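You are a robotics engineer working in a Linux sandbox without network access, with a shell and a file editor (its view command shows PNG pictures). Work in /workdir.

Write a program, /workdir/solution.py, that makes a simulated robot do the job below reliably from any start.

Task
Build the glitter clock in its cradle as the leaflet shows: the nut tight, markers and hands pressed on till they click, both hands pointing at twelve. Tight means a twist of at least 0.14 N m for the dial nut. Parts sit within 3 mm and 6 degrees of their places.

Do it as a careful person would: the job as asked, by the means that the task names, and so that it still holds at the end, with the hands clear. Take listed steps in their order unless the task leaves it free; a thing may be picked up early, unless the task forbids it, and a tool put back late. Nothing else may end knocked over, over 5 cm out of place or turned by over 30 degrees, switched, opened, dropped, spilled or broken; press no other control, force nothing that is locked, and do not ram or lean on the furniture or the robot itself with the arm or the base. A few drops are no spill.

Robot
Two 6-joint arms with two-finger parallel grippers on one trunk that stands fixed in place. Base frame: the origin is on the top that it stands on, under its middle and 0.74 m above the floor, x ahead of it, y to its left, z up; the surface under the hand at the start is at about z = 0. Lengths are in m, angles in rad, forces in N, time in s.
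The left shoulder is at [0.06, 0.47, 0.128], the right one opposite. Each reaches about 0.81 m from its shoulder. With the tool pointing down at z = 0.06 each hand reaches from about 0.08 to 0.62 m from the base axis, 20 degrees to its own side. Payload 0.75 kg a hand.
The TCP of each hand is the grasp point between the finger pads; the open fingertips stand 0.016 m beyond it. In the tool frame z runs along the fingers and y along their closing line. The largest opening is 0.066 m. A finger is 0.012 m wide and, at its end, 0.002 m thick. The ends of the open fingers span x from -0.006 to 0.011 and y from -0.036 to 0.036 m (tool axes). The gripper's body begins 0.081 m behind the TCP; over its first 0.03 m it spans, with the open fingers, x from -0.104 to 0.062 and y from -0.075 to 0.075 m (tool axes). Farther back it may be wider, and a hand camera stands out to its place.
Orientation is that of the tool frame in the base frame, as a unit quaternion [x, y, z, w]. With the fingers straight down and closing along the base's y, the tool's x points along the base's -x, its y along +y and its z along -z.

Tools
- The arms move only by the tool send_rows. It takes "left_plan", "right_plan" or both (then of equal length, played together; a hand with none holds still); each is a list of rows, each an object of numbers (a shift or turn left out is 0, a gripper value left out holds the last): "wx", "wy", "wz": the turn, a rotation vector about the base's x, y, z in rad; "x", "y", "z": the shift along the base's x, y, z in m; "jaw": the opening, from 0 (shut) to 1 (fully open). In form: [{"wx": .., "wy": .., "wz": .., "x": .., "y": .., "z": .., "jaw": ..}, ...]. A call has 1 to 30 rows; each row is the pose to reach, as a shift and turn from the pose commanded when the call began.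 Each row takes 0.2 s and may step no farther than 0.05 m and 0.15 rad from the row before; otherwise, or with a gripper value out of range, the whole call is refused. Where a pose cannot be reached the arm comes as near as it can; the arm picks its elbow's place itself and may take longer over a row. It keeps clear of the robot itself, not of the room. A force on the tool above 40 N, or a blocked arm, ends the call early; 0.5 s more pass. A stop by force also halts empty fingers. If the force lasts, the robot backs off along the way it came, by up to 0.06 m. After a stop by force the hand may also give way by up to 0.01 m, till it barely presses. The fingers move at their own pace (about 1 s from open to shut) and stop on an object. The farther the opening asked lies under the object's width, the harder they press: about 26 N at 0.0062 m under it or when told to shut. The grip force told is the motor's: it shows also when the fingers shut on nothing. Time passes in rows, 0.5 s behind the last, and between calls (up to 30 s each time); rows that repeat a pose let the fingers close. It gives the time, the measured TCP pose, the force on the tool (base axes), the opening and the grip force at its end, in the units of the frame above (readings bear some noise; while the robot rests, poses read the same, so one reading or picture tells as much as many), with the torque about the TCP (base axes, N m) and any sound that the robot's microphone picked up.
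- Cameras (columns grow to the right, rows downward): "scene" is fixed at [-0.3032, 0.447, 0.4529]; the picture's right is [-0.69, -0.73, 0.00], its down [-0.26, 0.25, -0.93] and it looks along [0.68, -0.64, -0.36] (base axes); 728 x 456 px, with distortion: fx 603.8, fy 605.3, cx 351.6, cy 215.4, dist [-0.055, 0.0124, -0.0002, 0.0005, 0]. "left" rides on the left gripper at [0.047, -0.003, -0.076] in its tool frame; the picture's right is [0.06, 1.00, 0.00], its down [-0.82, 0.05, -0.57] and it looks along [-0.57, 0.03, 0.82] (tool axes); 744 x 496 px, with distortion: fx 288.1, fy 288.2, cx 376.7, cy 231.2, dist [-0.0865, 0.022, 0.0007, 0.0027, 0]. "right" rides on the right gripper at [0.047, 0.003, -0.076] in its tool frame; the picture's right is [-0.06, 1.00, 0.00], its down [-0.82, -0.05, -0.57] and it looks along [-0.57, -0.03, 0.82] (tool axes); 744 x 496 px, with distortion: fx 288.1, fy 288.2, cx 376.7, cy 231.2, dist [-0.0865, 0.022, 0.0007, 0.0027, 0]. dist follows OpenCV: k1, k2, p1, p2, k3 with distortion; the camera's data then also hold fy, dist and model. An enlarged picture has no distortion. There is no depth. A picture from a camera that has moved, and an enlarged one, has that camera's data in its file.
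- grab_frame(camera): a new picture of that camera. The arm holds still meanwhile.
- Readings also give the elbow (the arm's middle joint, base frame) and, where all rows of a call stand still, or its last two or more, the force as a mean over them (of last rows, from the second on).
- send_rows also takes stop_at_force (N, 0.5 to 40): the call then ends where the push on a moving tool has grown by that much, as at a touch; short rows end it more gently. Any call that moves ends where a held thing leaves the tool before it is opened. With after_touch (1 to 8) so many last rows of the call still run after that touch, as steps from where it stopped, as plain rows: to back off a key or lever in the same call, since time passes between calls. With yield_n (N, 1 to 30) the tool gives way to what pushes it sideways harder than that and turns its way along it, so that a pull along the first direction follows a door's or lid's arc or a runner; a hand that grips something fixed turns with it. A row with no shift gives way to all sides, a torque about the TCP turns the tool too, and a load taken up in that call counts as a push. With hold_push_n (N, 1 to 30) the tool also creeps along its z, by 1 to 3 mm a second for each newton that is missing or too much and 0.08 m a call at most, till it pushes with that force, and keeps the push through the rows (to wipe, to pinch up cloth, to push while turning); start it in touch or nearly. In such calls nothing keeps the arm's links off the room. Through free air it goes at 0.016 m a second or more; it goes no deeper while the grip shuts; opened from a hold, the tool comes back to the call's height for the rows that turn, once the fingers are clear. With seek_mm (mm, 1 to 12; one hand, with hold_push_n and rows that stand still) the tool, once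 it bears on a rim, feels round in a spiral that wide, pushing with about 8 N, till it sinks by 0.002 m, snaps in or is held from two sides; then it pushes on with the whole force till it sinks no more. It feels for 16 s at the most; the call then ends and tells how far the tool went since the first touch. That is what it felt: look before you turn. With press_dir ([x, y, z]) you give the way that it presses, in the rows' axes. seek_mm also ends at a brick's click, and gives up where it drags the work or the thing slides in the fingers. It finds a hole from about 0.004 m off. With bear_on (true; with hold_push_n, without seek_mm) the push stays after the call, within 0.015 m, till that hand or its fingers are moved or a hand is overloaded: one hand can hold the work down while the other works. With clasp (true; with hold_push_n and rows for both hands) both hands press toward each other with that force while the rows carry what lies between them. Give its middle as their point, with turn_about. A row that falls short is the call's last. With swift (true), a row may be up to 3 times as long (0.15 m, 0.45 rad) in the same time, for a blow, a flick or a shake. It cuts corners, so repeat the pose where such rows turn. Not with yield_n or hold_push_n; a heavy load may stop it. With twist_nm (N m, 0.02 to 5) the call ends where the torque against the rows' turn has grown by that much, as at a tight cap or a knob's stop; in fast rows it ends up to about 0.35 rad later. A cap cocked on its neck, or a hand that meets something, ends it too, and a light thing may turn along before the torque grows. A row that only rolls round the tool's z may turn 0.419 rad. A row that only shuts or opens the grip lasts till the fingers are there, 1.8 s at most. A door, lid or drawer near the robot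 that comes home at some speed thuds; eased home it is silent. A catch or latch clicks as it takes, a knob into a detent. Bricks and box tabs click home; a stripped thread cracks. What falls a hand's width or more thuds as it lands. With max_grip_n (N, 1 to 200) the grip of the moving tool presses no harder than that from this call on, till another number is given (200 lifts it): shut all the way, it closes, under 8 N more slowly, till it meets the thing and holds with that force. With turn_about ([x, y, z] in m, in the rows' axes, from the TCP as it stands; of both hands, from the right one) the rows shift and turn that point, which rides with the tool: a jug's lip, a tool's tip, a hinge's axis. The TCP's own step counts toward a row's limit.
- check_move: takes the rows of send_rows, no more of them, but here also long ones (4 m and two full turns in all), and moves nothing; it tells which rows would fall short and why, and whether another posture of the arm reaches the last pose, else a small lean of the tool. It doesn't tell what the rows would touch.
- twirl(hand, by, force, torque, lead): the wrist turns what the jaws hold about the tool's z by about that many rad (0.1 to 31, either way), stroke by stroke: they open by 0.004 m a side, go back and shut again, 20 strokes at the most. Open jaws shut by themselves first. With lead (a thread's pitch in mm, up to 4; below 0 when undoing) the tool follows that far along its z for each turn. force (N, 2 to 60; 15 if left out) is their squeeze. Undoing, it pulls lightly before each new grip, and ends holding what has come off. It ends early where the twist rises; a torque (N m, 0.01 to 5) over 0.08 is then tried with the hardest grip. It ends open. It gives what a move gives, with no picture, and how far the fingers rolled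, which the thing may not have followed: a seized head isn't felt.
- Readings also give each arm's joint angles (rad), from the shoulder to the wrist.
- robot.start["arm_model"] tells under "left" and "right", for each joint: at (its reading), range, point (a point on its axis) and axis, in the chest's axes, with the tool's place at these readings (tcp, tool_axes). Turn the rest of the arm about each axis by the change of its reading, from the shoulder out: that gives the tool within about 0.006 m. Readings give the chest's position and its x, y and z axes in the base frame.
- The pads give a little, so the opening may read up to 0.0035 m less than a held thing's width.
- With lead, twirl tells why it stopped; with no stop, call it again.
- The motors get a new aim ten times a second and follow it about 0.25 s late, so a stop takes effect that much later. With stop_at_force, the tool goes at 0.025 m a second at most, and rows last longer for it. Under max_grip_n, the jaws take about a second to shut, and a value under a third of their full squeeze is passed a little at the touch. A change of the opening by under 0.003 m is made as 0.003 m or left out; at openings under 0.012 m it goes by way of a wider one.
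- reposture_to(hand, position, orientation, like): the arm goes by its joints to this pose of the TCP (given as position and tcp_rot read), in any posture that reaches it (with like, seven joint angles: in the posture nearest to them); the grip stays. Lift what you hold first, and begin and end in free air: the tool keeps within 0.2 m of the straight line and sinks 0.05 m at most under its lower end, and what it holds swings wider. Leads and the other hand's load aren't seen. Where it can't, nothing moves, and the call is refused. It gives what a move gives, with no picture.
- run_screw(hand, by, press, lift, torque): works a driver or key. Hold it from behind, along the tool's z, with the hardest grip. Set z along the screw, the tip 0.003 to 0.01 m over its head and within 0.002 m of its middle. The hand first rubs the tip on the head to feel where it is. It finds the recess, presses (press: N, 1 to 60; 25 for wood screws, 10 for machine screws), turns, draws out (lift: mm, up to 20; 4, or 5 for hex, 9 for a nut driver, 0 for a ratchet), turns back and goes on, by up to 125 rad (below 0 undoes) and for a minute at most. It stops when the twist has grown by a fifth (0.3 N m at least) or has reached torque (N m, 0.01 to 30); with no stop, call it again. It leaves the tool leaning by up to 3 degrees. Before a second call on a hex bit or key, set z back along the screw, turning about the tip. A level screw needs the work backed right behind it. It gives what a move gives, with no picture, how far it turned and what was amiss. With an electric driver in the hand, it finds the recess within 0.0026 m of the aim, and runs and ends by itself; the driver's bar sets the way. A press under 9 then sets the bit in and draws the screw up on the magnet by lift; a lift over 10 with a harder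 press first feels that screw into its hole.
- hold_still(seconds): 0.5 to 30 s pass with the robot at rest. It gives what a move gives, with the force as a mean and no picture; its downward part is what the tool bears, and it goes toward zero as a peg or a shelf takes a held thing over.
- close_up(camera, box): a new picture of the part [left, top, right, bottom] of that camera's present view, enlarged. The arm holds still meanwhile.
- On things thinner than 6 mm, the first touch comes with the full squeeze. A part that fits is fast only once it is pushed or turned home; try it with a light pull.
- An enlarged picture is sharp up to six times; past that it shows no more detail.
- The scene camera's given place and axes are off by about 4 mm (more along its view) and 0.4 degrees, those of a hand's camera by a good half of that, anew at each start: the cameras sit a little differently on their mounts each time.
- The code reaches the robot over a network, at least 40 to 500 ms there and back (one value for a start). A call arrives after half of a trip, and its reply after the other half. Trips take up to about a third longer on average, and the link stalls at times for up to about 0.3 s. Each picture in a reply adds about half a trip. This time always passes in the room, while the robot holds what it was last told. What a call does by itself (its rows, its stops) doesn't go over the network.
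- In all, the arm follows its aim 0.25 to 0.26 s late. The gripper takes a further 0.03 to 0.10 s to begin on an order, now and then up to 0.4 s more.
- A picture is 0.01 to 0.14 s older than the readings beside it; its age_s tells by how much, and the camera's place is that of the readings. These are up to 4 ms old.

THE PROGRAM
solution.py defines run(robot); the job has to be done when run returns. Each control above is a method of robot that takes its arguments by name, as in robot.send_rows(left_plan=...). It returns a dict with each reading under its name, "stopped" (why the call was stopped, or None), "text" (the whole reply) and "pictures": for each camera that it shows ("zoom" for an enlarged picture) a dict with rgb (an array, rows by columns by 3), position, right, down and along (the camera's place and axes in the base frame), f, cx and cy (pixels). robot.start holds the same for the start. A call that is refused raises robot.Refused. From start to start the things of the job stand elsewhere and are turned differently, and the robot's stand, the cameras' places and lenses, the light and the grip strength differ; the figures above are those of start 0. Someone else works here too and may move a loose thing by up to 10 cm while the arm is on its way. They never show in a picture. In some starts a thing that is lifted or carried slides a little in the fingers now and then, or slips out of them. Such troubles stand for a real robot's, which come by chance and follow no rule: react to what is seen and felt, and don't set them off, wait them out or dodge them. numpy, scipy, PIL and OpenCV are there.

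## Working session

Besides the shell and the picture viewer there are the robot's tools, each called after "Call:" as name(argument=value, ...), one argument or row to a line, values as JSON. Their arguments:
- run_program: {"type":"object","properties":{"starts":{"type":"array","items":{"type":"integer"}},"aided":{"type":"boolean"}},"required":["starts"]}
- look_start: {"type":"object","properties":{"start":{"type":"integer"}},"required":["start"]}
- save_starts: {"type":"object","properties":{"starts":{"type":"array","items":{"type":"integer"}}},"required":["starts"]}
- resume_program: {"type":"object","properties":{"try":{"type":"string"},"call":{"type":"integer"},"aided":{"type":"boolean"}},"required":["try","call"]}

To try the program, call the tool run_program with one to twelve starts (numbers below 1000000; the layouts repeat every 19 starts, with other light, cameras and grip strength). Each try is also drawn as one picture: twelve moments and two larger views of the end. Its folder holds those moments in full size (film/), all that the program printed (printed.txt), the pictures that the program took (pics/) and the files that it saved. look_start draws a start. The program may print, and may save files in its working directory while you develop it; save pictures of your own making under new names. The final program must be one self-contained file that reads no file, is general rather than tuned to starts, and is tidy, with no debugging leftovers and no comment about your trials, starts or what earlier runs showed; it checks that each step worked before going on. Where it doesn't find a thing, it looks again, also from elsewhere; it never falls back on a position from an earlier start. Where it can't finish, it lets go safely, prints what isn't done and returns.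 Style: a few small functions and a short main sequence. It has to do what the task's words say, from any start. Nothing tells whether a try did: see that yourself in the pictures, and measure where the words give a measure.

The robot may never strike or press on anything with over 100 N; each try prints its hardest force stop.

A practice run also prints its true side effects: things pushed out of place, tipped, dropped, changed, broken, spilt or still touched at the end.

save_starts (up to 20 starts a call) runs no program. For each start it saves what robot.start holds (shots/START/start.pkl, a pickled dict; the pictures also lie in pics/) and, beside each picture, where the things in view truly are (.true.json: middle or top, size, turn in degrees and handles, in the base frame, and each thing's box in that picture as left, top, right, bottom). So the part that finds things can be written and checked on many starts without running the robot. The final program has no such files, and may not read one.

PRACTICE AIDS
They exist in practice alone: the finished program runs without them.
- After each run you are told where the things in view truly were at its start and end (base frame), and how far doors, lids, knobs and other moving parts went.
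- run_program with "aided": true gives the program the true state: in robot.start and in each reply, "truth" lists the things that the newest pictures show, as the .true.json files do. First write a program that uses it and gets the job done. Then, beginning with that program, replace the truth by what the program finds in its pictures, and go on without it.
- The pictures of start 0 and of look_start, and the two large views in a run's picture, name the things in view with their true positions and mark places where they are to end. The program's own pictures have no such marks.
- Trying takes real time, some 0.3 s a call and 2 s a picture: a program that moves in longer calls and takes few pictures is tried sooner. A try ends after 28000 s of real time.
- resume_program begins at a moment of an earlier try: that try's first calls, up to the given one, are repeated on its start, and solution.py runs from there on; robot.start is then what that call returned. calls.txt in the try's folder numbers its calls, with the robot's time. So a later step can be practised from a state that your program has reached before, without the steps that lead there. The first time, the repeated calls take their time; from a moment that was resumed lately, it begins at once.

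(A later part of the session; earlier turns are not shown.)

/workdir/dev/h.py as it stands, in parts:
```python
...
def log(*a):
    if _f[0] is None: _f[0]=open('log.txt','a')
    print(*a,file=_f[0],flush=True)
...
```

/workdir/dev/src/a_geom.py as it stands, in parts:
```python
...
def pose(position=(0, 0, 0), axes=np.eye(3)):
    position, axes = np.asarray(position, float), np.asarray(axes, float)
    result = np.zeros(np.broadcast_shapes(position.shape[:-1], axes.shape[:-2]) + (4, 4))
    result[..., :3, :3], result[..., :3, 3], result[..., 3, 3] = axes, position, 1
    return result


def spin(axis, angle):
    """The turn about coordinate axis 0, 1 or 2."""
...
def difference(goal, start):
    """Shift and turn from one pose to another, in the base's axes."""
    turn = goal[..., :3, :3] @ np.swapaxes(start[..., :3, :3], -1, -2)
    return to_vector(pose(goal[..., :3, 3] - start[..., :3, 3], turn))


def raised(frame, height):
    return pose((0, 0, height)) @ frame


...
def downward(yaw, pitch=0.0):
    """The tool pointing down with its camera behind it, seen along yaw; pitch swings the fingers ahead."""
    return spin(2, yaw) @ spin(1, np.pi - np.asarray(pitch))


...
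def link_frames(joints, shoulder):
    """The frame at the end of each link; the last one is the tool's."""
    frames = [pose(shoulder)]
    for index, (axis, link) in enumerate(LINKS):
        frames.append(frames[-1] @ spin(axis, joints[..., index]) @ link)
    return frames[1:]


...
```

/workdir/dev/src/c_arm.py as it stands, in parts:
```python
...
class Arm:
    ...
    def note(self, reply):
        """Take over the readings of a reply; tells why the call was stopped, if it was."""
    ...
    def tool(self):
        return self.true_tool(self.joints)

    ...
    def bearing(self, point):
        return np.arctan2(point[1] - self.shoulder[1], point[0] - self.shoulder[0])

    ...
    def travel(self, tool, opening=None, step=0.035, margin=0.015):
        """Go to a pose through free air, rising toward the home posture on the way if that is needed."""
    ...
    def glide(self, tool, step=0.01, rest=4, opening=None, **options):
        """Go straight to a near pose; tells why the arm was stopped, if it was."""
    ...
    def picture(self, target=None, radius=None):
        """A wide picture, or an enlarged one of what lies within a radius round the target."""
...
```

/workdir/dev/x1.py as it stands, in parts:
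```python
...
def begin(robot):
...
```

```bash
cd /workdir/dev; cat > ../solution.py <<'E'
import sys; sys.path.insert(0,'/workdir/dev')
from x1 import *
np.set_printoptions(linewidth=200,formatter={'float':lambda v:f'{v:5.1f}'})
def send(arm,aims,q0=None):
    path=link_frames(np.array([arm.joints if q0 is None else q0,*aims]),arm.shoulder)[-1]@pose(-TIP)
    return arm.note(arm.robot.send_rows(right_plan=[dict(zip(ROW_KEYS,s)) for s in difference(path[1:],path[0]).tolist()]))
def ja(arm): return np.array(arm.reply['right_joint angles'])[[0,1,3,4,5,6]]
def run(robot):
    robot,name,st=begin(robot); globals().update(st); rng=np.random.default_rng(0)
    for P in((.19,-.06),(.29,-.35)):
        T=pose((*P,0))@downward(R.bearing(P)); R.travel(raised(T,.07),0)
        if P[0]<.2:
          for i in range(8):
            R.glide(pose(rng.normal(size=3)*MM)@raised(T,.07)); p=R.picture(); log('rot',(R.joints-p.joints)*1e3,'ja',(ja(R)-p.joints)*1e3,'pos',(R.reading-link_frames(p.joints,R.shoulder)[-1])[:3,3]*1e3,list(R.reply['pictures']))
        for ratio in(.35,.55,.75):
            R.glide(raised(T,.012)); R.glide(raised(T,.005),step=.003); R.glide(raised(T,-.001),step=.003); q0=R.joints; T0=R.tool; cur=np.zeros(6); j0=ja(R); log(P,ratio,R.tool[:3,3]*1e3,R.force)
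            for a in(20,35,50,70,0):
                new=np.array([0,a,a*ratio,0,0,0])/1e3*(1 if P[0]<.2 else .65)
                if send(R,[q0+cur+(new-cur)*k/3 for k in(1,2,3,3,3,3,3,3,3)],q0+cur): break
                cur=new; u=spin(2,-R.bearing(P))[:3,:3]
                log(a,'dq',(ja(R)-j0)*1e3,'F',u@R.reply['right_mean force'],'T',np.round(u@R.reply['right_torque'],2).tolist(),'off',u@difference(R.tool,T0)[:3]*1e3)
        R.glide(raised(T,.07))
E
```

```text
(no output)
```

Call:
resume_program(
  try="020_start0",
  call=60,
)

```text
start 0: the program ran to its end; ended at 262 s after 65 calls; force stops 3, the hardest at 44 N; side effects: none; picture: runs/025_start0/film.png
truly, at the start (base frame, m): clock cradle middle [0.404, -0.241, 0.021], turned -178.0 degrees; clock movement middle [0.113, -0.256, 0.024], turned -76.0 degrees; glitter clock dial middle [0.408, -0.453, 0.05], turned -84.0 degrees; dial nut middle [0.437, -0.04, 0.005], turned -122.0 degrees; small hour marker middle [0.192, 0.111, 0.007], turned 105.0 degrees; small hour marker middle [0.308, 0.034, 0.012], turned -90.0 degrees; large hour marker middle [0.308, 0.079, 0.012], turned -90.0 degrees; small hour marker middle [0.353, 0.034, 0.012], turned -90.0 degrees; small hour marker middle [0.263, -0.011, 0.012], turned -90.0 degrees; large hour marker middle [0.308, -0.056, 0.012], turned -90.0 degrees; small hour marker middle [0.236, -0.134, 0.007], turned 20.0 degrees; small hour marker middle [0.308, -0.011, 0.012], turned -90.0 degrees; large hour marker middle [0.317, -0.142, 0.008], turned 90.0 degrees; small hour marker middle [0.482, 0.025, 0.007], turned -17.0 degrees; small hour marker middle [0.278, -0.198, 0.007], turned -131.0 degrees; large hour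 marker middle [0.113, -0.051, 0.008], turned 40.0 degrees
truly, at the end (base frame, m): clock cradle middle [0.404, -0.241, 0.021], turned -178.0 degrees; clock movement middle [0.113, -0.256, 0.024], turned -76.0 degrees; glitter clock dial middle [0.408, -0.453, 0.05], turned -84.0 degrees; dial nut middle [0.437, -0.04, 0.005], turned -122.0 degrees; small hour marker middle [0.192, 0.111, 0.007], turned 105.0 degrees; small hour marker middle [0.308, 0.034, 0.012], turned -90.0 degrees; large hour marker middle [0.308, 0.079, 0.012], turned -90.0 degrees; small hour marker middle [0.353, 0.034, 0.012], turned -90.0 degrees; small hour marker middle [0.263, -0.011, 0.012], turned -90.0 degrees; large hour marker middle [0.308, -0.056, 0.012], turned -90.0 degrees; small hour marker middle [0.236, -0.134, 0.007], turned 20.0 degrees; small hour marker middle [0.308, -0.011, 0.012], turned -90.0 degrees; large hour marker middle [0.317, -0.142, 0.008], turned 90.0 degrees; small hour marker middle [0.482, 0.025, 0.007], turned -17.0 degrees; small hour marker middle [0.278, -0.198, 0.007], turned -131.0 degrees; large hour marker middle [0.113, -0.051, 0.008], turned 40.0 degrees
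```

```bash
cd /workdir/runs; grep -v "^  pic" 025_start0/log.txt | cut -c1-200 | head -70
```

```text
RESTORED /workdir/dev/cp/020_start0_measured.npy 0.0008000000000000229
rot [ -0.2   2.5  -3.0   0.2   1.1  -0.9] ja [  0.1   2.5 1569.2  -0.2   1.2  -2.4] pos [  0.2   0.6  -0.2] []
rot [ -0.2   2.7  -3.7  -0.7   2.3  -0.9] ja [  0.2   2.8 1568.7   1.0   0.4  -0.6] pos [  0.4   0.5  -0.1] []
rot [ -0.0   1.7  -0.8  -0.1  -1.7  -0.4] ja [  0.3   1.5 1568.4  -0.2  -0.2  -1.4] pos [  0.2   0.5  -0.5] []
rot [  0.8   1.9  -1.2  -1.0  -1.9   1.5] ja [ -0.3   2.1 1568.4  -0.5   1.3  -1.3] pos [  0.1   0.7  -0.5] []
rot [  0.8   1.3  -1.4  -1.2  -0.5   0.3] ja [  0.6   2.0 1568.3  -1.6   0.4  -0.5] pos [  0.1   0.5  -0.2] []
rot [  0.0   1.8  -1.7  -1.3   0.3  -0.3] ja [  0.2   1.8 1569.1   0.0   0.9  -1.0] pos [  0.4   0.3  -0.3] []
rot [ -0.5   1.2   0.0   0.3  -1.8   1.3] ja [ -0.8   2.0 1570.2  -0.4   0.3  -0.9] pos [  0.2   0.3  -0.5] []
rot [  0.5   1.7  -1.4  -2.5  -0.2   0.3] ja [  0.3   2.0 1568.7  -1.9   1.1  -1.2] pos [  0.4   0.3  -0.3] []
(0.19, -0.06) 0.35 [189.4 -60.9   0.1] [  0.1  -0.1  -1.1]
20 dq [  0.0   0.0   1.0  -4.0  -3.0   1.0] F [  3.1  -0.1  11.9] T [-0.02, 0.26, -0.01] off [  0.6  -0.5   0.1]
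35 dq [  0.0  -2.0   1.0  -4.0  -3.0   1.0] F [  2.2  -0.1  19.6] T [-0.0, 0.34, 0.02] off [  0.6  -0.5   0.2]
50 dq [  0.0  -2.0   1.0  -4.0  -3.0   1.0] F [ -2.4  -0.2  23.8] T [-0.08, -0.02, 0.01] off [  0.5  -0.6   0.2]
70 dq [  0.0  -2.0   1.0  -4.0  -3.0   1.0] F [  3.6  -0.3  37.1] T [-0.03, 0.46, -0.03] off [  0.4  -0.7   0.2]
0 dq [  0.0  -2.0   1.0  -4.0  -3.0   1.0] F [ -0.6  -0.2  -0.3] T [0.04, -0.17, -0.01] off [  0.6  -0.4   0.2]
(0.19, -0.06) 0.55 [190.2 -57.8   0.3] [  0.2   1.1  -0.9]
20 dq [ -2.0   0.0   2.0   3.0   0.0  -4.0] F [  6.0   0.5   8.4] T [-0.02, 0.14, 0.01] off [ -0.4  -0.2  -0.2]
35 dq [  0.0   0.0   4.0  -2.0  -2.0  -2.0] F [  7.7  -0.1  15.7] T [0.02, 0.19, -0.02] off [ -0.7  -0.2  -0.3]
50 dq [  0.0  -2.0   4.0  -2.0  -2.0   0.0] F [  8.5  -0.6  22.0] T [0.04, 0.02, -0.02] off [ -0.6  -0.3  -0.3]
  [92 send_rows] stopped in row 4 (right hand): the force on the tool passed its limit at 41 N (the readings are from after the stop); the commanded pose is now the measured one []
(0.19, -0.06) 0.75 [190.3 -59.4   0.8] [  0.7  -2.7  -0.5]
20 dq [  0.0   0.0   4.0   0.0   0.0  -2.0] F [  4.1  -0.0   9.5] T [-0.11, 0.18, 0.01] off [ -1.2   0.3  -0.7]
35 dq [  0.0  -2.0   6.0   0.0  -2.0   0.0] F [  6.7  -0.4  19.9] T [-0.08, 0.31, 0.05] off [ -1.2   0.3  -0.6]
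50 dq [  0.0  -2.0   7.0   0.0  -6.0   0.0] F [ 11.5  -0.3  28.5] T [-0.01, 0.25, -0.04] off [ -1.2   0.2  -0.6]
  [99 send_rows] stopped in row 4 (right hand): the force on the tool passed its limit at 42 N (the readings are from after the stop); the commanded pose is now the measured one []
(0.29, -0.35) 0.35 [290.3 -349.8   0.1] [ -0.6  -0.6   5.5]
20 dq [ -1.0   0.0  -2.0   2.0   3.0  -4.0] F [ -2.3  -1.1   6.7] T [-0.03, -0.17, -0.01] off [ -0.0   0.0   0.0]
35 dq [ -1.0   2.0  -2.0   4.0   3.0  -4.0] F [ -1.3  -0.7  13.8] T [-0.05, -0.07, 0.03] off [ -0.0   0.0   0.0]
50 dq [  0.0   2.0  -2.0   2.0   3.0  -2.0] F [  0.7  -1.3  27.9] T [0.03, 0.38, -0.01] off [ -0.2  -0.0   0.0]
70 dq [ -1.0   2.0  -2.0   2.0   3.0  -4.0] F [ -2.5  -0.9  36.4] T [-0.01, 0.26, -0.01] off [ -0.2  -0.0   0.0]
0 dq [  0.0   2.0  -2.0   4.0   5.0  -2.0] F [ -2.0  -0.3   1.1] T [-0.02, -0.17, 0.03] off [ -0.1   0.5  -0.0]
(0.29, -0.35) 0.55 [290.6 -349.4   0.2] [  0.9   0.4   3.7]
20 dq [ -2.0   0.0   0.0   3.0   0.0  -7.0] F [  0.8  -0.1   8.3] T [-0.04, -0.01, 0.04] off [ -0.0  -0.1   0.0]
35 dq [ -2.0   0.0   0.0   3.0   0.0  -7.0] F [  0.4  -0.4  14.6] T [0.02, -0.15, -0.02] off [ -0.1  -0.1   0.1]
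50 dq [  0.0   0.0   0.0   0.0   0.0   0.0] F [  6.5  -1.2  25.6] T [0.03, 0.33, -0.06] off [ -0.1  -0.1  -0.0]
70 dq [  0.0   0.0   0.0  -2.0   0.0   0.0] F [  5.1  -0.8  38.7] T [-0.02, 0.45, -0.03] off [ -0.2  -0.2  -0.0]
0 dq [ -2.0   0.0  -2.0   5.0   2.0  -8.0] F [ -2.7   0.6   0.6] T [-0.09, -0.17, -0.01] off [ -0.1   0.1   0.1]
(0.29, -0.35) 0.75 [289.7 -349.8   0.3] [ -0.6  -1.3   5.4]
20 dq [  2.0   0.0   0.0  -4.0   0.0   4.0] F [  0.6  -0.7   9.4] T [-0.05, -0.19, 0.03] off [ -0.0  -0.0   0.1]
35 dq [  2.0   0.0   1.0  -4.0   0.0   4.0] F [  4.4  -0.8  24.8] T [0.03, 0.36, -0.02] off [ -0.1   0.0  -0.0]
50 dq [  0.0  -2.0   1.0  -2.0  -2.0   0.0] F [  6.9  -1.2  36.0] T [-0.02, 0.41, -0.09] off [ -0.1  -0.1   0.0]
  [124 send_rows] stopped in row 4 (right hand): the force on the tool passed its limit at 44 N (the readings are from after the stop); the commanded pose is now the measured one []
```

```bash
cd /workdir; ls; ls dev dev/src; wc -l dev/src/*.py; cat dev/src/a_geom.py
```

```text
dev
pics
runs
shots
solution.py
start0
dev:
__pycache__
ba_dial.py
cp
d1.py
dl.py
fd.py
h.py
mont.py
mv.py
o.py
reg.py
src
sum.txt
t1.py
t10.py
t11.py
t12.py
t2.py
t20.py
t21.py
t22.py
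t23.py
t24.py
t25.py
t3.py
t4.py
t5.py
t6.py
t7.py
t8.py
t9.py
tpl.npy
vw.py
x1.py

dev/src:
__pycache__
a_geom.py
b_vision.py
c_arm.py
d_scene.py
e_survey.py
f_parts.py
g_skills.py
  102 dev/src/a_geom.py
  357 dev/src/b_vision.py
  197 dev/src/c_arm.py
  148 dev/src/d_scene.py
   86 dev/src/e_survey.py
  126 dev/src/f_parts.py
  120 dev/src/g_skills.py
 1136 total
import copy
import itertools

import cv2
import numpy as np
from scipy.optimize import least_squares
from scipy.spatial.transform import Rotation

MM = 0.001
DEG = np.pi / 180
inv = np.linalg.inv
norm = np.linalg.norm


# ---------------------------------------------------------------- poses (4 x 4, also stacked)

def pose(position=(0, 0, 0), axes=np.eye(3)):
    position, axes = np.asarray(position, float), np.asarray(axes, float)
    result = np.zeros(np.broadcast_shapes(position.shape[:-1], axes.shape[:-2]) + (4, 4))
    result[..., :3, :3], result[..., :3, 3], result[..., 3, 3] = axes, position, 1
    return result


def spin(axis, angle):
    """The turn about coordinate axis 0, 1 or 2."""
    result = pose(np.zeros(np.shape(angle) + (3,)))
    i, j = (axis + 1) % 3, (axis + 2) % 3
    result[..., i, i] = result[..., j, j] = np.cos(angle)
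    result[..., j, i], result[..., i, j] = np.sin(angle), -np.sin(angle)
    return result


def from_vector(vector):
    """The pose for a shift followed by a rotation vector."""
    vector = np.array(vector, float)
    return pose(vector[..., :3], Rotation.from_rotvec(vector[..., 3:]).as_matrix())


def to_vector(frame):
    return np.concatenate([frame[..., :3, 3], Rotation.from_matrix(frame[..., :3, :3]).as_rotvec()], -1)


def moved(frame, points):
    return points @ np.swapaxes(frame[..., :3, :3], -1, -2) + frame[..., None, :3, 3]


def difference(goal, start):
    """Shift and turn from one pose to another, in the base's axes."""
    turn = goal[..., :3, :3] @ np.swapaxes(start[..., :3, :3], -1, -2)
    return to_vector(pose(goal[..., :3, 3] - start[..., :3, 3], turn))


def raised(frame, height):
    return pose((0, 0, height)) @ frame


def heading(frame):
    return np.arctan2(frame[1, 0], frame[0, 0])


def wrapped(angle):
    return (angle + np.pi) % (2 * np.pi) - np.pi


def downward(yaw, pitch=0.0):
    """The tool pointing down with its camera behind it, seen along yaw; pitch swings the fingers ahead."""
    return spin(2, yaw) @ spin(1, np.pi - np.asarray(pitch))


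# ---------------------------------------------------------------- kinematics

# The program's tool frame lies between the fingertips: TIP is its place in the frame of the TCP.
UPPER_ARM, FOREARM, TIP = np.array([0.05955, 0, 0.3]), 0.3, np.array([0.0028, 0, 0.016])
HAND = TIP + (0, 0, 0.1997)
LINKS = [(2, pose()), (1, pose(UPPER_ARM)), (1, pose((FOREARM, 0, 0))), (0, pose()), (1, pose()),
         (0, spin(1, np.pi / 2) @ pose(HAND))]
JOINT_LOW = np.array([-2.0, -1.2, -1.25, -1.9, 0.2, -2.9])
JOINT_HIGH = np.array([2.0, 1.17, 1.45, 1.9, 2.1, 2.9])


def link_frames(joints, shoulder):
    """The frame at the end of each link; the last one is the tool's."""
    frames = [pose(shoulder)]
    for index, (axis, link) in enumerate(LINKS):
        frames.append(frames[-1] @ spin(axis, joints[..., index]) @ link)
    return frames[1:]


def solve_joints(tool, shoulder):
    """Elbow-up joint angles for a tool pose; NaN where it is out of reach."""
    wrist = tool[..., :3, 3] - tool[..., :3, :3] @ HAND - shoulder
    upper, bend, span = norm(UPPER_ARM), np.arctan2(UPPER_ARM[0], UPPER_ARM[2]), norm(wrist, axis=-1)
    with np.errstate(invalid="ignore"):
        at_shoulder = np.arccos((upper ** 2 + span ** 2 - FOREARM ** 2) / (2 * upper * span))
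        at_elbow = np.arccos((upper ** 2 + FOREARM ** 2 - span ** 2) / (2 * upper * FOREARM))
    waist = np.arctan2(wrist[..., 1], wrist[..., 0])
    lean = np.arccos(wrist[..., 2] / span) - at_shoulder - bend
    elbow = np.pi / 2 - at_elbow + bend
    rest = spin(1, -lean - elbow) @ spin(2, -waist) @ tool @ spin(1, -np.pi / 2)
    return np.stack([waist, lean, elbow, np.arctan2(rest[..., 1, 0], -rest[..., 2, 0]),
                     np.arccos(np.clip(rest[..., 0, 0], -1, 1)),
                     np.arctan2(rest[..., 0, 1], rest[..., 0, 2])], -1)
```

```bash
cd /workdir; cat dev/src/b_vision.py
```

```text
from a_geom import *  # DEV


# ---------------------------------------------------------------- pictures and colours

def camera_pose(data):
    axes = np.array([data["right"], data["down"], data["along"]]).T
    return pose(data["position"], Rotation.from_matrix(axes).as_matrix())


def ramp(value, low, high):
    return np.clip((value - low) / (high - low), 0, 1)


# How much a colour looks like a material. Its arguments are logarithms, all zero for the bare table.
def green(red, blue, light):
    return ramp(-red, 0.12, 0.28) * ramp(blue, 0.5, 0.3) * ramp(light, -1.5, -1.1)


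def brown(red, blue, light):
    return ramp(red, 0.1, 0.24) * ramp(red + 0.3 * blue, 0.0, 0.1) * ramp(blue, 0.1, -0.05)


def gold(red, blue, light):
    return ramp(blue, -0.2, -0.5) * ramp(red + 0.3 * blue, 0.1, 0.0)


def black(red, blue, light):
    return ramp(light - 2.5 * np.clip(blue, 0, 0.2), -0.65, -1.15) * ramp(blue, -0.5, -0.25)


def pale(red, blue, light):
    return ramp(blue + 0.4 * red, 0.04, 0.12) * ramp(blue, 0.9, 0.7) * ramp(light, -1.5, -1.1)


def navy(red, blue, light):
    return ramp(blue, 0.6, 0.8)


def plain(red, blue, light):
    return ramp(light, -1.0, -0.6) * ramp(abs(red), 0.2, 0.14) * ramp(blue, -0.25, -0.15) * ramp(blue, 0.6, 0.4)


def paleness(red, blue, light):
    return np.clip(blue + 0.4 * red, -0.05, 0.15)


class Picture:
    """A picture with its camera's true pose and the colour that the table has in that camera."""

    def __init__(self, data, camera, tint=(1, 1, 1), fingers=()):
        self.rgb = cv2.GaussianBlur(data["rgb"].astype(np.float32), (0, 0), 0.8)
        self.size = np.array(self.rgb.shape[1::-1])
        self.focal = np.array([data["f"], data.get("fy", data["f"])])
        self.centre = np.array([data["cx"], data["cy"]])
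        self.lens = np.array(data.get("dist", np.zeros(5)), float)
        self.camera = camera
        self.white = np.array(tint) * np.percentile(self.rgb[::8, ::8, 1], 80)
        self.clear = np.ones(self.rgb.shape[:2], np.uint8)
        self.hide(fingers)

    def hide(self, solids):
        """Leave out what lies behind these convex solids."""
        for solid in solids:
            ahead = solid[(solid - self.camera[:3, 3]) @ self.camera[:3, 2] > 0.005]
            if len(ahead) > 2:
                cv2.fillConvexPoly(self.clear, cv2.convexHull(self.project(ahead).astype(np.int32)), 0)

    def project(self, points):
        local = (points - self.camera[:3, 3]) @ self.camera[:3, :3]
        flat = local[..., :2] / np.maximum(local[..., 2:], 0.005)
        square = np.minimum((flat ** 2).sum(-1, keepdims=True), 4)
        k1, k2, p1, p2 = self.lens[:4]
        skew = np.array([p2, p1])
        bent = flat * (1 + square * (k1 + square * k2) + 2 * (flat @ skew)[..., None]) + square * skew
        return bent * self.focal + self.centre

    def on_level(self, pixels, height):
        """Where the rays of these pixels meet a level plane."""
        matrix = np.array([[self.focal[0], 0, self.centre[0]], [0, self.focal[1], self.centre[1]], [0, 0, 1]])
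        flat = cv2.undistortPoints(np.array(pixels, float).reshape(-1, 1, 2), matrix, self.lens)[:, 0]
        rays = np.c_[flat, np.ones(len(flat))] @ self.camera[:3, :3].T
        return self.camera[:3, 3] + rays * (height - self.camera[2, 3]) / np.minimum(rays[:, 2:], -0.01)

    def sample(self, pixels):
        return cv2.remap(self.rgb, pixels.astype(np.float32), None, cv2.INTER_LINEAR)

    def shows(self, pixels):
        """Which pixels lie in the picture, clear of the fingers."""
        spots = np.clip(pixels, 0, self.size - 1)
        return (spots == pixels).all(-1) & (self.clear[spots[..., 1].astype(int), spots[..., 0].astype(int)] > 0)

    def likeness(self, material, rgb=None):
        logs = np.log(((self.rgb if rgb is None else rgb) + 3) / (self.white + 3).astype(np.float32))
        return material(logs[..., 0] - logs[..., 1], logs[..., 2] - logs[..., 1], logs[..., 1])

    def pixels_per_metre(self, point):
        return self.focal[0] / max((point - self.camera[:3, 3]) @ self.camera[:3, 2], 0.01)


# ---------------------------------------------------------------- shapes of the parts (sizes in mm)

def lathe(*profile, at=(0, 0), sides=32):
    """Points of a round solid from (radius, height) pairs."""
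    angles = np.arange(sides) * 2 * np.pi / sides
    return MM * np.array([(at[0] + radius * np.cos(a), at[1] + radius * np.sin(a), z)
                          for radius, z in profile for a in angles])


def slab(width, length, corner, heights, at=(0, 0)):
    """Points of a plate with round corners."""
    points = lathe(*[(corner, z) for z in heights])
    outward = np.sign(np.round(points[:, :2], 9) + 1e-12 * points[:, 1::-1])
    points[:, :2] += MM * (outward * (width / 2 - corner, length / 2 - corner) + at)
    return points


class Shape:
    """A part: convex solids that make its outline, closed lines marked on its top, and solids of another colour.

    A part in another attitude is a shape of its own, which knows its `kind` and how that is laid in it.
    """

    def __init__(self, name, material, solids, marks=(), extras=(), kind=None, laying=pose()):
        self.name, self.material, self.solids, self.marks = name, material, solids, marks
        self.bulk, self.kind, self.laying, self.pattern = [*solids, *extras], kind or self, laying, None
        points = np.vstack(solids)
        self.radius, self.height = norm(points[:, :2], axis=1).max(), points[:, 2].max()
        self.middle, self.size = (points.max(0) + points.min(0)) / 2, np.ptp(points, axis=0)
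        self.blocks = []
        for solid in self.bulk:
            middle, half = (solid.max(0) + solid.min(0))[:2] / 2, np.ptp(solid, axis=0)[:2] / 2
            corner = min((half.sum() - np.abs(solid[:, :2] - middle).sum(1).max()) / (2 - 2 ** 0.5), *half)
            self.blocks.append((middle, half - corner, corner, solid[:, 2].max()))

    def distance(self, points):
        """How far points in the shape's own frame are from it and from all that lies under it."""
        gaps = []
        for middle, core, corner, top in self.blocks:
            beside = norm(np.maximum(np.abs(points[..., :2] - middle) - core, 0), axis=-1) - corner
            gaps.append(outside(beside, points[..., 2] - top))
        return np.min(gaps, 0)


def outside(beside, above):
    return np.where((beside > 0) & (above > 0), np.hypot(beside, above), np.maximum(beside, above))


def marker(radius, height):
    return [lathe((radius - 0.85, 0), (radius, 0.85), (radius, height - 2.2), (radius - 1.05, height - 0.6),
                  (radius - 3.2, height))]


def on_its_side(shape):
    """The shape of a marker that lies with its top toward y."""
    laying = pose((0, -shape.height / 2, shape.radius)) @ spin(0, -np.pi / 2)
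    return Shape("lying " + shape.name, shape.material, [moved(laying, shape.solids[0])], kind=shape, laying=laying)


def clock_hand(*blade):
    corners = [(side * x, y, z) for x, y in blade for side in (-1, 1) for z in (0, 3.8)]
    return [lathe((7.9, 0), (7.9, 8)), MM * np.array(corners)]


def socket_place(hour):
    return 66 * np.array([np.sin(hour * np.pi / 6), np.cos(hour * np.pi / 6)])


TRAY = Shape("tray", green, [slab(130, 175, 7, (6.9, 7))])
CRADLE = Shape("cradle", brown, [slab(140, 140, 9, (0, 13.7)), slab(73, 83, 3, (13, 35), at=(0, 5))]
               + [lathe((6.8, 13), (6.8, 42), at=at) for at in itertools.product((-50, 50), repeat=2)])
MOVEMENT = Shape("movement", black, [slab(56, 56, 3, (0, 16)), slab(18, 20, 3, (0, 16), at=(0, 28))],
                 extras=[lathe((4, 16), (4, 48.5))])
DIAL = Shape("dial", pale, [lathe((80, 1.5), (79.8, 9.6), sides=120)],
             [lathe((7.13 if hour % 3 else 8.7, 10), at=socket_place(hour)) for hour in range(12)])
NUT = Shape("nut", gold, [lathe((10.9, 0), (10.9, 8.8))])
LARGE = Shape("large marker", gold, marker(7.9, 16))
SMALL = Shape("small marker", black, marker(6.3, 15.8))
POCKETED = Shape("small marker in a pocket", black, [*SMALL.solids, lathe((7.5, 2.9), (7.5, 3))], kind=SMALL)
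HOUR_HAND = Shape("hour hand", black, clock_hand((3, 5), (4.4, 24.3), (1.1, 35.6)))
MINUTE_HAND = Shape("minute hand", gold, clock_hand((2.9, 5), (3.8, 41.5), (0.6, 54)))
ROUND, HANDS, LYING = [NUT, LARGE, SMALL], [HOUR_HAND, MINUTE_HAND], [on_its_side(LARGE), on_its_side(SMALL)]


# ---------------------------------------------------------------- fitting a shape to its edges

def contour(picture, shape, frame, count):
    """Points on the shape's outline and marks, their outward normals in the picture, and which are marks."""
    pieces = list(shape.solids) + list(shape.marks)
    hulls = []
    for piece in pieces:
        pixels = picture.project(moved(frame, piece))
        order = cv2.convexHull(pixels.astype(np.float32), returnPoints=False)[:, 0]
        steps = np.roll(pixels[order], -1, 0) - pixels[order]
        lengths = norm(steps, axis=1) + 1e-9
        hulls.append((piece[order], pixels[order], steps[:, ::-1] * (1, -1) / lengths[:, None], lengths))
    spacing = sum(hull[3].sum() for hull in hulls) / count
    found = []
    for index, (corners, _, normals, lengths) in enumerate(hulls):
        ends = np.r_[0, np.cumsum(lengths)]
        along = np.interp(np.arange(spacing / 2, ends[-1], spacing), ends, np.arange(len(ends)))
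        edge = along.astype(int)
        points = corners[edge] + (np.roll(corners, -1, 0) - corners)[edge] * (along - edge)[:, None]
        keep, is_mark = np.ones(len(points), bool), index >= len(shape.solids)
        pixels = picture.project(moved(frame, points))
        for other, (_, outer, sides, _) in enumerate(hulls[:len(shape.solids)]):
            if other != index and not is_mark:
                keep &= (pixels @ sides.T - (outer * sides).sum(1)).max(1) > 1.5
        found.append(np.c_[points, normals[edge], np.full(len(points), is_mark)][keep])
    found = np.vstack(found)
    return found[:, :3], found[:, 3:5], found[:, 5] > 0


def find_edges(picture, material, pixels, normals, is_mark, reach):
    """How far along each normal the material ends, how clearly, and whether that spot is in view."""
    stride = max(1.0, reach / 14)
    offsets = np.arange(-17, 18) * stride
    line = pixels[:, None] + offsets[:, None] * normals[:, None]
    across = stride * normals[:, None, ::-1] * (1, -1)
    colours = np.mean([picture.sample(line + side * across) for side in (-1.5, 0, 1.5)], 0)
    like, shown = picture.likeness(material, colours), picture.shows(line)
    step = norm(colours[:, 4:-2] - colours[:, 2:-4], axis=2) / picture.white[1]
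    lit = ramp(colours[:, 6:, 1] / picture.white[1], 0.15, 0.3)
    ending = np.where(is_mark[:, None], 0.5, np.clip(like[:, :-6] - like[:, 6:], 0, 1)) * lit
    score = step * ending * shown[:, 6:] * shown[:, :-6] * ramp(np.abs(offsets[3:-3]), 1.5 * reach + 1, reach / 3)
    best = score.argmax(1)[:, None]
    near = np.clip(best + np.arange(-2, 3), 0, score.shape[1] - 1)
    peak = np.take_along_axis(step, near, 1)
    peak = np.maximum(peak - peak.max(1, keepdims=True) / 2, 0) + 1e-9
    shift = (offsets[3:-3][near] * peak).sum(1) / peak.sum(1)
    return shift, ramp(score.max(1), 0.01, 0.08), shown[:, 14] & shown[:, 20]


FACE = 10 * MM
PATTERN_STEP, PATCH = 0.3 * MM, 14


def pattern_in(picture, frame, margin=0):
    """The fine glitter pattern on the dial's face as this picture shows it; NaN where it is hidden."""
    axis = np.arange(-270 - margin, 271 + margin) * PATTERN_STEP
    face = np.stack([*np.meshgrid(axis[::10], axis[::10]), np.full((len(axis[::10]),) * 2, FACE)], -1)
    index = np.stack(np.meshgrid(*[np.arange(len(axis), dtype=np.float32) / 10] * 2), -1)
    pixels = cv2.remap(picture.project(moved(frame, face)).astype(np.float32), index, None, cv2.INTER_LINEAR)
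    grey = np.log(picture.sample(pixels).mean(2) + 10)
    detail = np.clip(cv2.GaussianBlur(grey, (0, 0), 0.8) - cv2.GaussianBlur(grey, (0, 0), 5), -0.15, 0.15)
    return np.where(picture.shows(pixels), detail, np.nan)


def find_patches(picture, pattern, frame, reach):
    """Points of the dial's face, the points where their patches of pattern seem to be, and how sure that is."""
    span = int(reach / PATTERN_STEP) + 2
    margin = 10 * (span // 10 + 1)
    seen, found = pattern_in(picture, frame, margin), []
    for row, column in itertools.product(range(PATCH + 14, 520, 22), repeat=2):
        point = (np.array([column, row]) - 270) * PATTERN_STEP
        patch = pattern[row - PATCH:row + PATCH + 1, column - PATCH:column + PATCH + 1]
        if np.isnan(patch).any() or np.isnan(seen[row + margin, column + margin]):
            continue
        window = seen[row + margin - PATCH - span:row + margin + PATCH + span + 1,
                      column + margin - PATCH - span:column + margin + PATCH + span + 1]
        score = cv2.matchTemplate(np.nan_to_num(window), patch, cv2.TM_CCOEFF_NORMED)
        i, j = np.add(np.unravel_index(score[1:-1, 1:-1].argmax(), (2 * span - 1,) * 2), 1)
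        sides = np.array([[score[i, j - 1], score[i - 1, j]], [score[i, j + 1], score[i + 1, j]]])
        fraction = np.clip((sides[1] - sides[0]) / np.maximum(4 * score[i, j] - 2 * sides.sum(0), 1e-6), -1, 1)
        shifted = point + (np.array([j, i]) - span + fraction) * PATTERN_STEP
        found.append([*point, FACE, *shifted, FACE, ramp(score[i, j], 0.4, 0.65)])
    found = np.reshape(found, (-1, 7))
    return found[:, :3], found[:, 3:6], found[:, 6]


class Fit:
    """A shape's pose fitted to pictures, searching ever less far (`reaches`, mm) round its edges or pattern.

    `slack` tells how far (mm, degrees) the shape may plausibly be from the guess, along the axes of `pivot`,
    a frame fixed to the shape.
    """

    def __init__(self, pictures, shape, guess, slack, reaches, count=160, pivot=pose()):
        self.pictures, self.shape, self.pose, self.pivot = pictures, shape, guess, pivot
        spread = np.array(slack) * np.repeat([MM, DEG], 3)
        trust = 4 if shape.pattern is None else 1
        for reach in np.array(reaches) * MM:
            rows = np.vstack([self.equations(picture, reach, count) for picture in pictures])
            slopes, gaps, clarity, shown = rows[:, :6], rows[:, 6], rows[:, 7], rows[:, 8]
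            drift, change = to_vector(inv(guess @ pivot) @ self.pose @ pivot), np.zeros(6)
            for tolerance in np.maximum(reach / np.array([1, 2, 3, 4, 6]), 0.12 * MM):
                weights = clarity / (1 + ((gaps - slopes @ change) / tolerance) ** 2) ** 2 / (trust * tolerance) ** 2
                self.information = slopes.T * weights @ slopes
                change = np.linalg.solve(self.information + np.diag(spread ** -2.0),
                                         slopes.T * weights @ gaps - drift / spread ** 2)
            self.pose = self.changed(change)
        self.support = (clarity / (1 + ((gaps - slopes @ change) / (reach / 3)) ** 4)).sum()
        self.match = self.support / max(shown.sum(), count / 5)

    def changed(self, change):
        return self.pose @ self.pivot @ from_vector(change) @ inv(self.pivot)

    def equations(self, picture, reach, count):
        scale = picture.pixels_per_metre(self.pose[:3, 3])
        if self.shape.pattern is None:
            points, normals, is_mark = contour(picture, self.shape, self.pose, count)
            pixels = picture.project(moved(self.pose, points))
            shift, clarity, shown = find_edges(picture, self.shape.material, pixels, normals, is_mark, reach * scale)
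        else:
            points, found, clarity = find_patches(picture, self.shape.pattern, self.pose, reach)
            shift = (picture.project(moved(self.pose, found)) - picture.project(moved(self.pose, points))).ravel()
            normals = np.tile(np.eye(2), (len(points), 1))
            points, clarity, shown = np.repeat(points, 2, 0), np.repeat(clarity, 2), np.ones(len(shift))
        nudged = picture.project(moved(self.changed(np.eye(7, 6) * 1e-6), points))
        slopes = ((nudged[:6] - nudged[6]) * normals).sum(2).T / 1e-6
        return np.c_[slopes / scale, shift / scale, clarity, shown]


def learn_pattern(pictures, frame):
    """The dial's pattern between its sockets, pooled from pictures of it in this pose."""
    views = np.ma.masked_invalid([pattern_in(picture, frame) for picture in pictures])
    pattern = np.ma.median(views, 0).filled(np.nan).astype(np.float32)
    x, y = np.meshgrid(*[np.arange(-270, 271) * PATTERN_STEP / MM] * 2)
    for middle, radius in [((0, 0), 5)] + [(socket_place(hour), 7) for hour in range(12)]:
        pattern[np.hypot(x - middle[0], y - middle[1]) < radius] = np.nan
    pattern[np.hypot(x, y) > 79] = np.nan
    return pattern


# ---------------------------------------------------------------- finding things in a wide picture

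class Blob:
    """A patch of one material, measured on a level plane."""

    def __init__(self, picture, outline, height):
        self.edge = picture.on_level(outline, height)[:, :2].astype(np.float32)
        middle, sides, angle = cv2.minAreaRect(self.edge)
        self.middle, self.width, self.length = np.array(middle), min(sides), max(sides)
        self.direction = (angle + 90 * (sides[1] > sides[0])) * DEG
        self.area = cv2.contourArea(self.edge)
        self.slant = np.arctan2(norm(self.middle - picture.camera[:2, 3]), picture.camera[2, 3] - height)
        self.whole = picture.shows(outline[:, None] + np.array([(3, 0), (-3, 0), (0, 3), (0, -3)])).all()


def blobs(picture, material, height, smallest):
    """Patches of a material that are at least `smallest` thick."""
    mask = ((picture.likeness(material) > 0.5) & (picture.clear > 0)).astype(np.uint8)
    outlines = cv2.findContours(mask, cv2.RETR_EXTERNAL, cv2.CHAIN_APPROX_NONE)[0]
    found = [Blob(picture, outline[:, 0], height) for outline in outlines if len(outline) > 16]
    return [blob for blob in found if blob.area > smallest ** 2 and blob.slant < 62 * DEG]


def table_tint(pictures):
    """The commonest colour in the upper part of these raw pictures, with green as 1."""
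    rgb = np.vstack([cv2.blur(data["rgb"].astype(np.float32), (3, 3))[:170:4, ::4].reshape(-1, 3)
                     for data in pictures]) + 3
    rgb = rgb[rgb[:, 1] > np.percentile(rgb[:, 1], 30)]
    chroma = np.log(rgb[:, ::2] / rgb[:, 1:2])
    counts, reds, blues = np.histogram2d(*chroma.T, bins=[np.arange(-0.3, 0.5, 0.02), np.arange(-0.7, 0.2, 0.02)])
    i, j = np.unravel_index(cv2.GaussianBlur(counts, (0, 0), 1).argmax(), counts.shape)
    red, blue = np.median(chroma[norm(chroma - (reds[i] + 0.01, blues[j] + 0.01), axis=1) < 0.06], 0)
    return np.exp([red, 0, blue])
```

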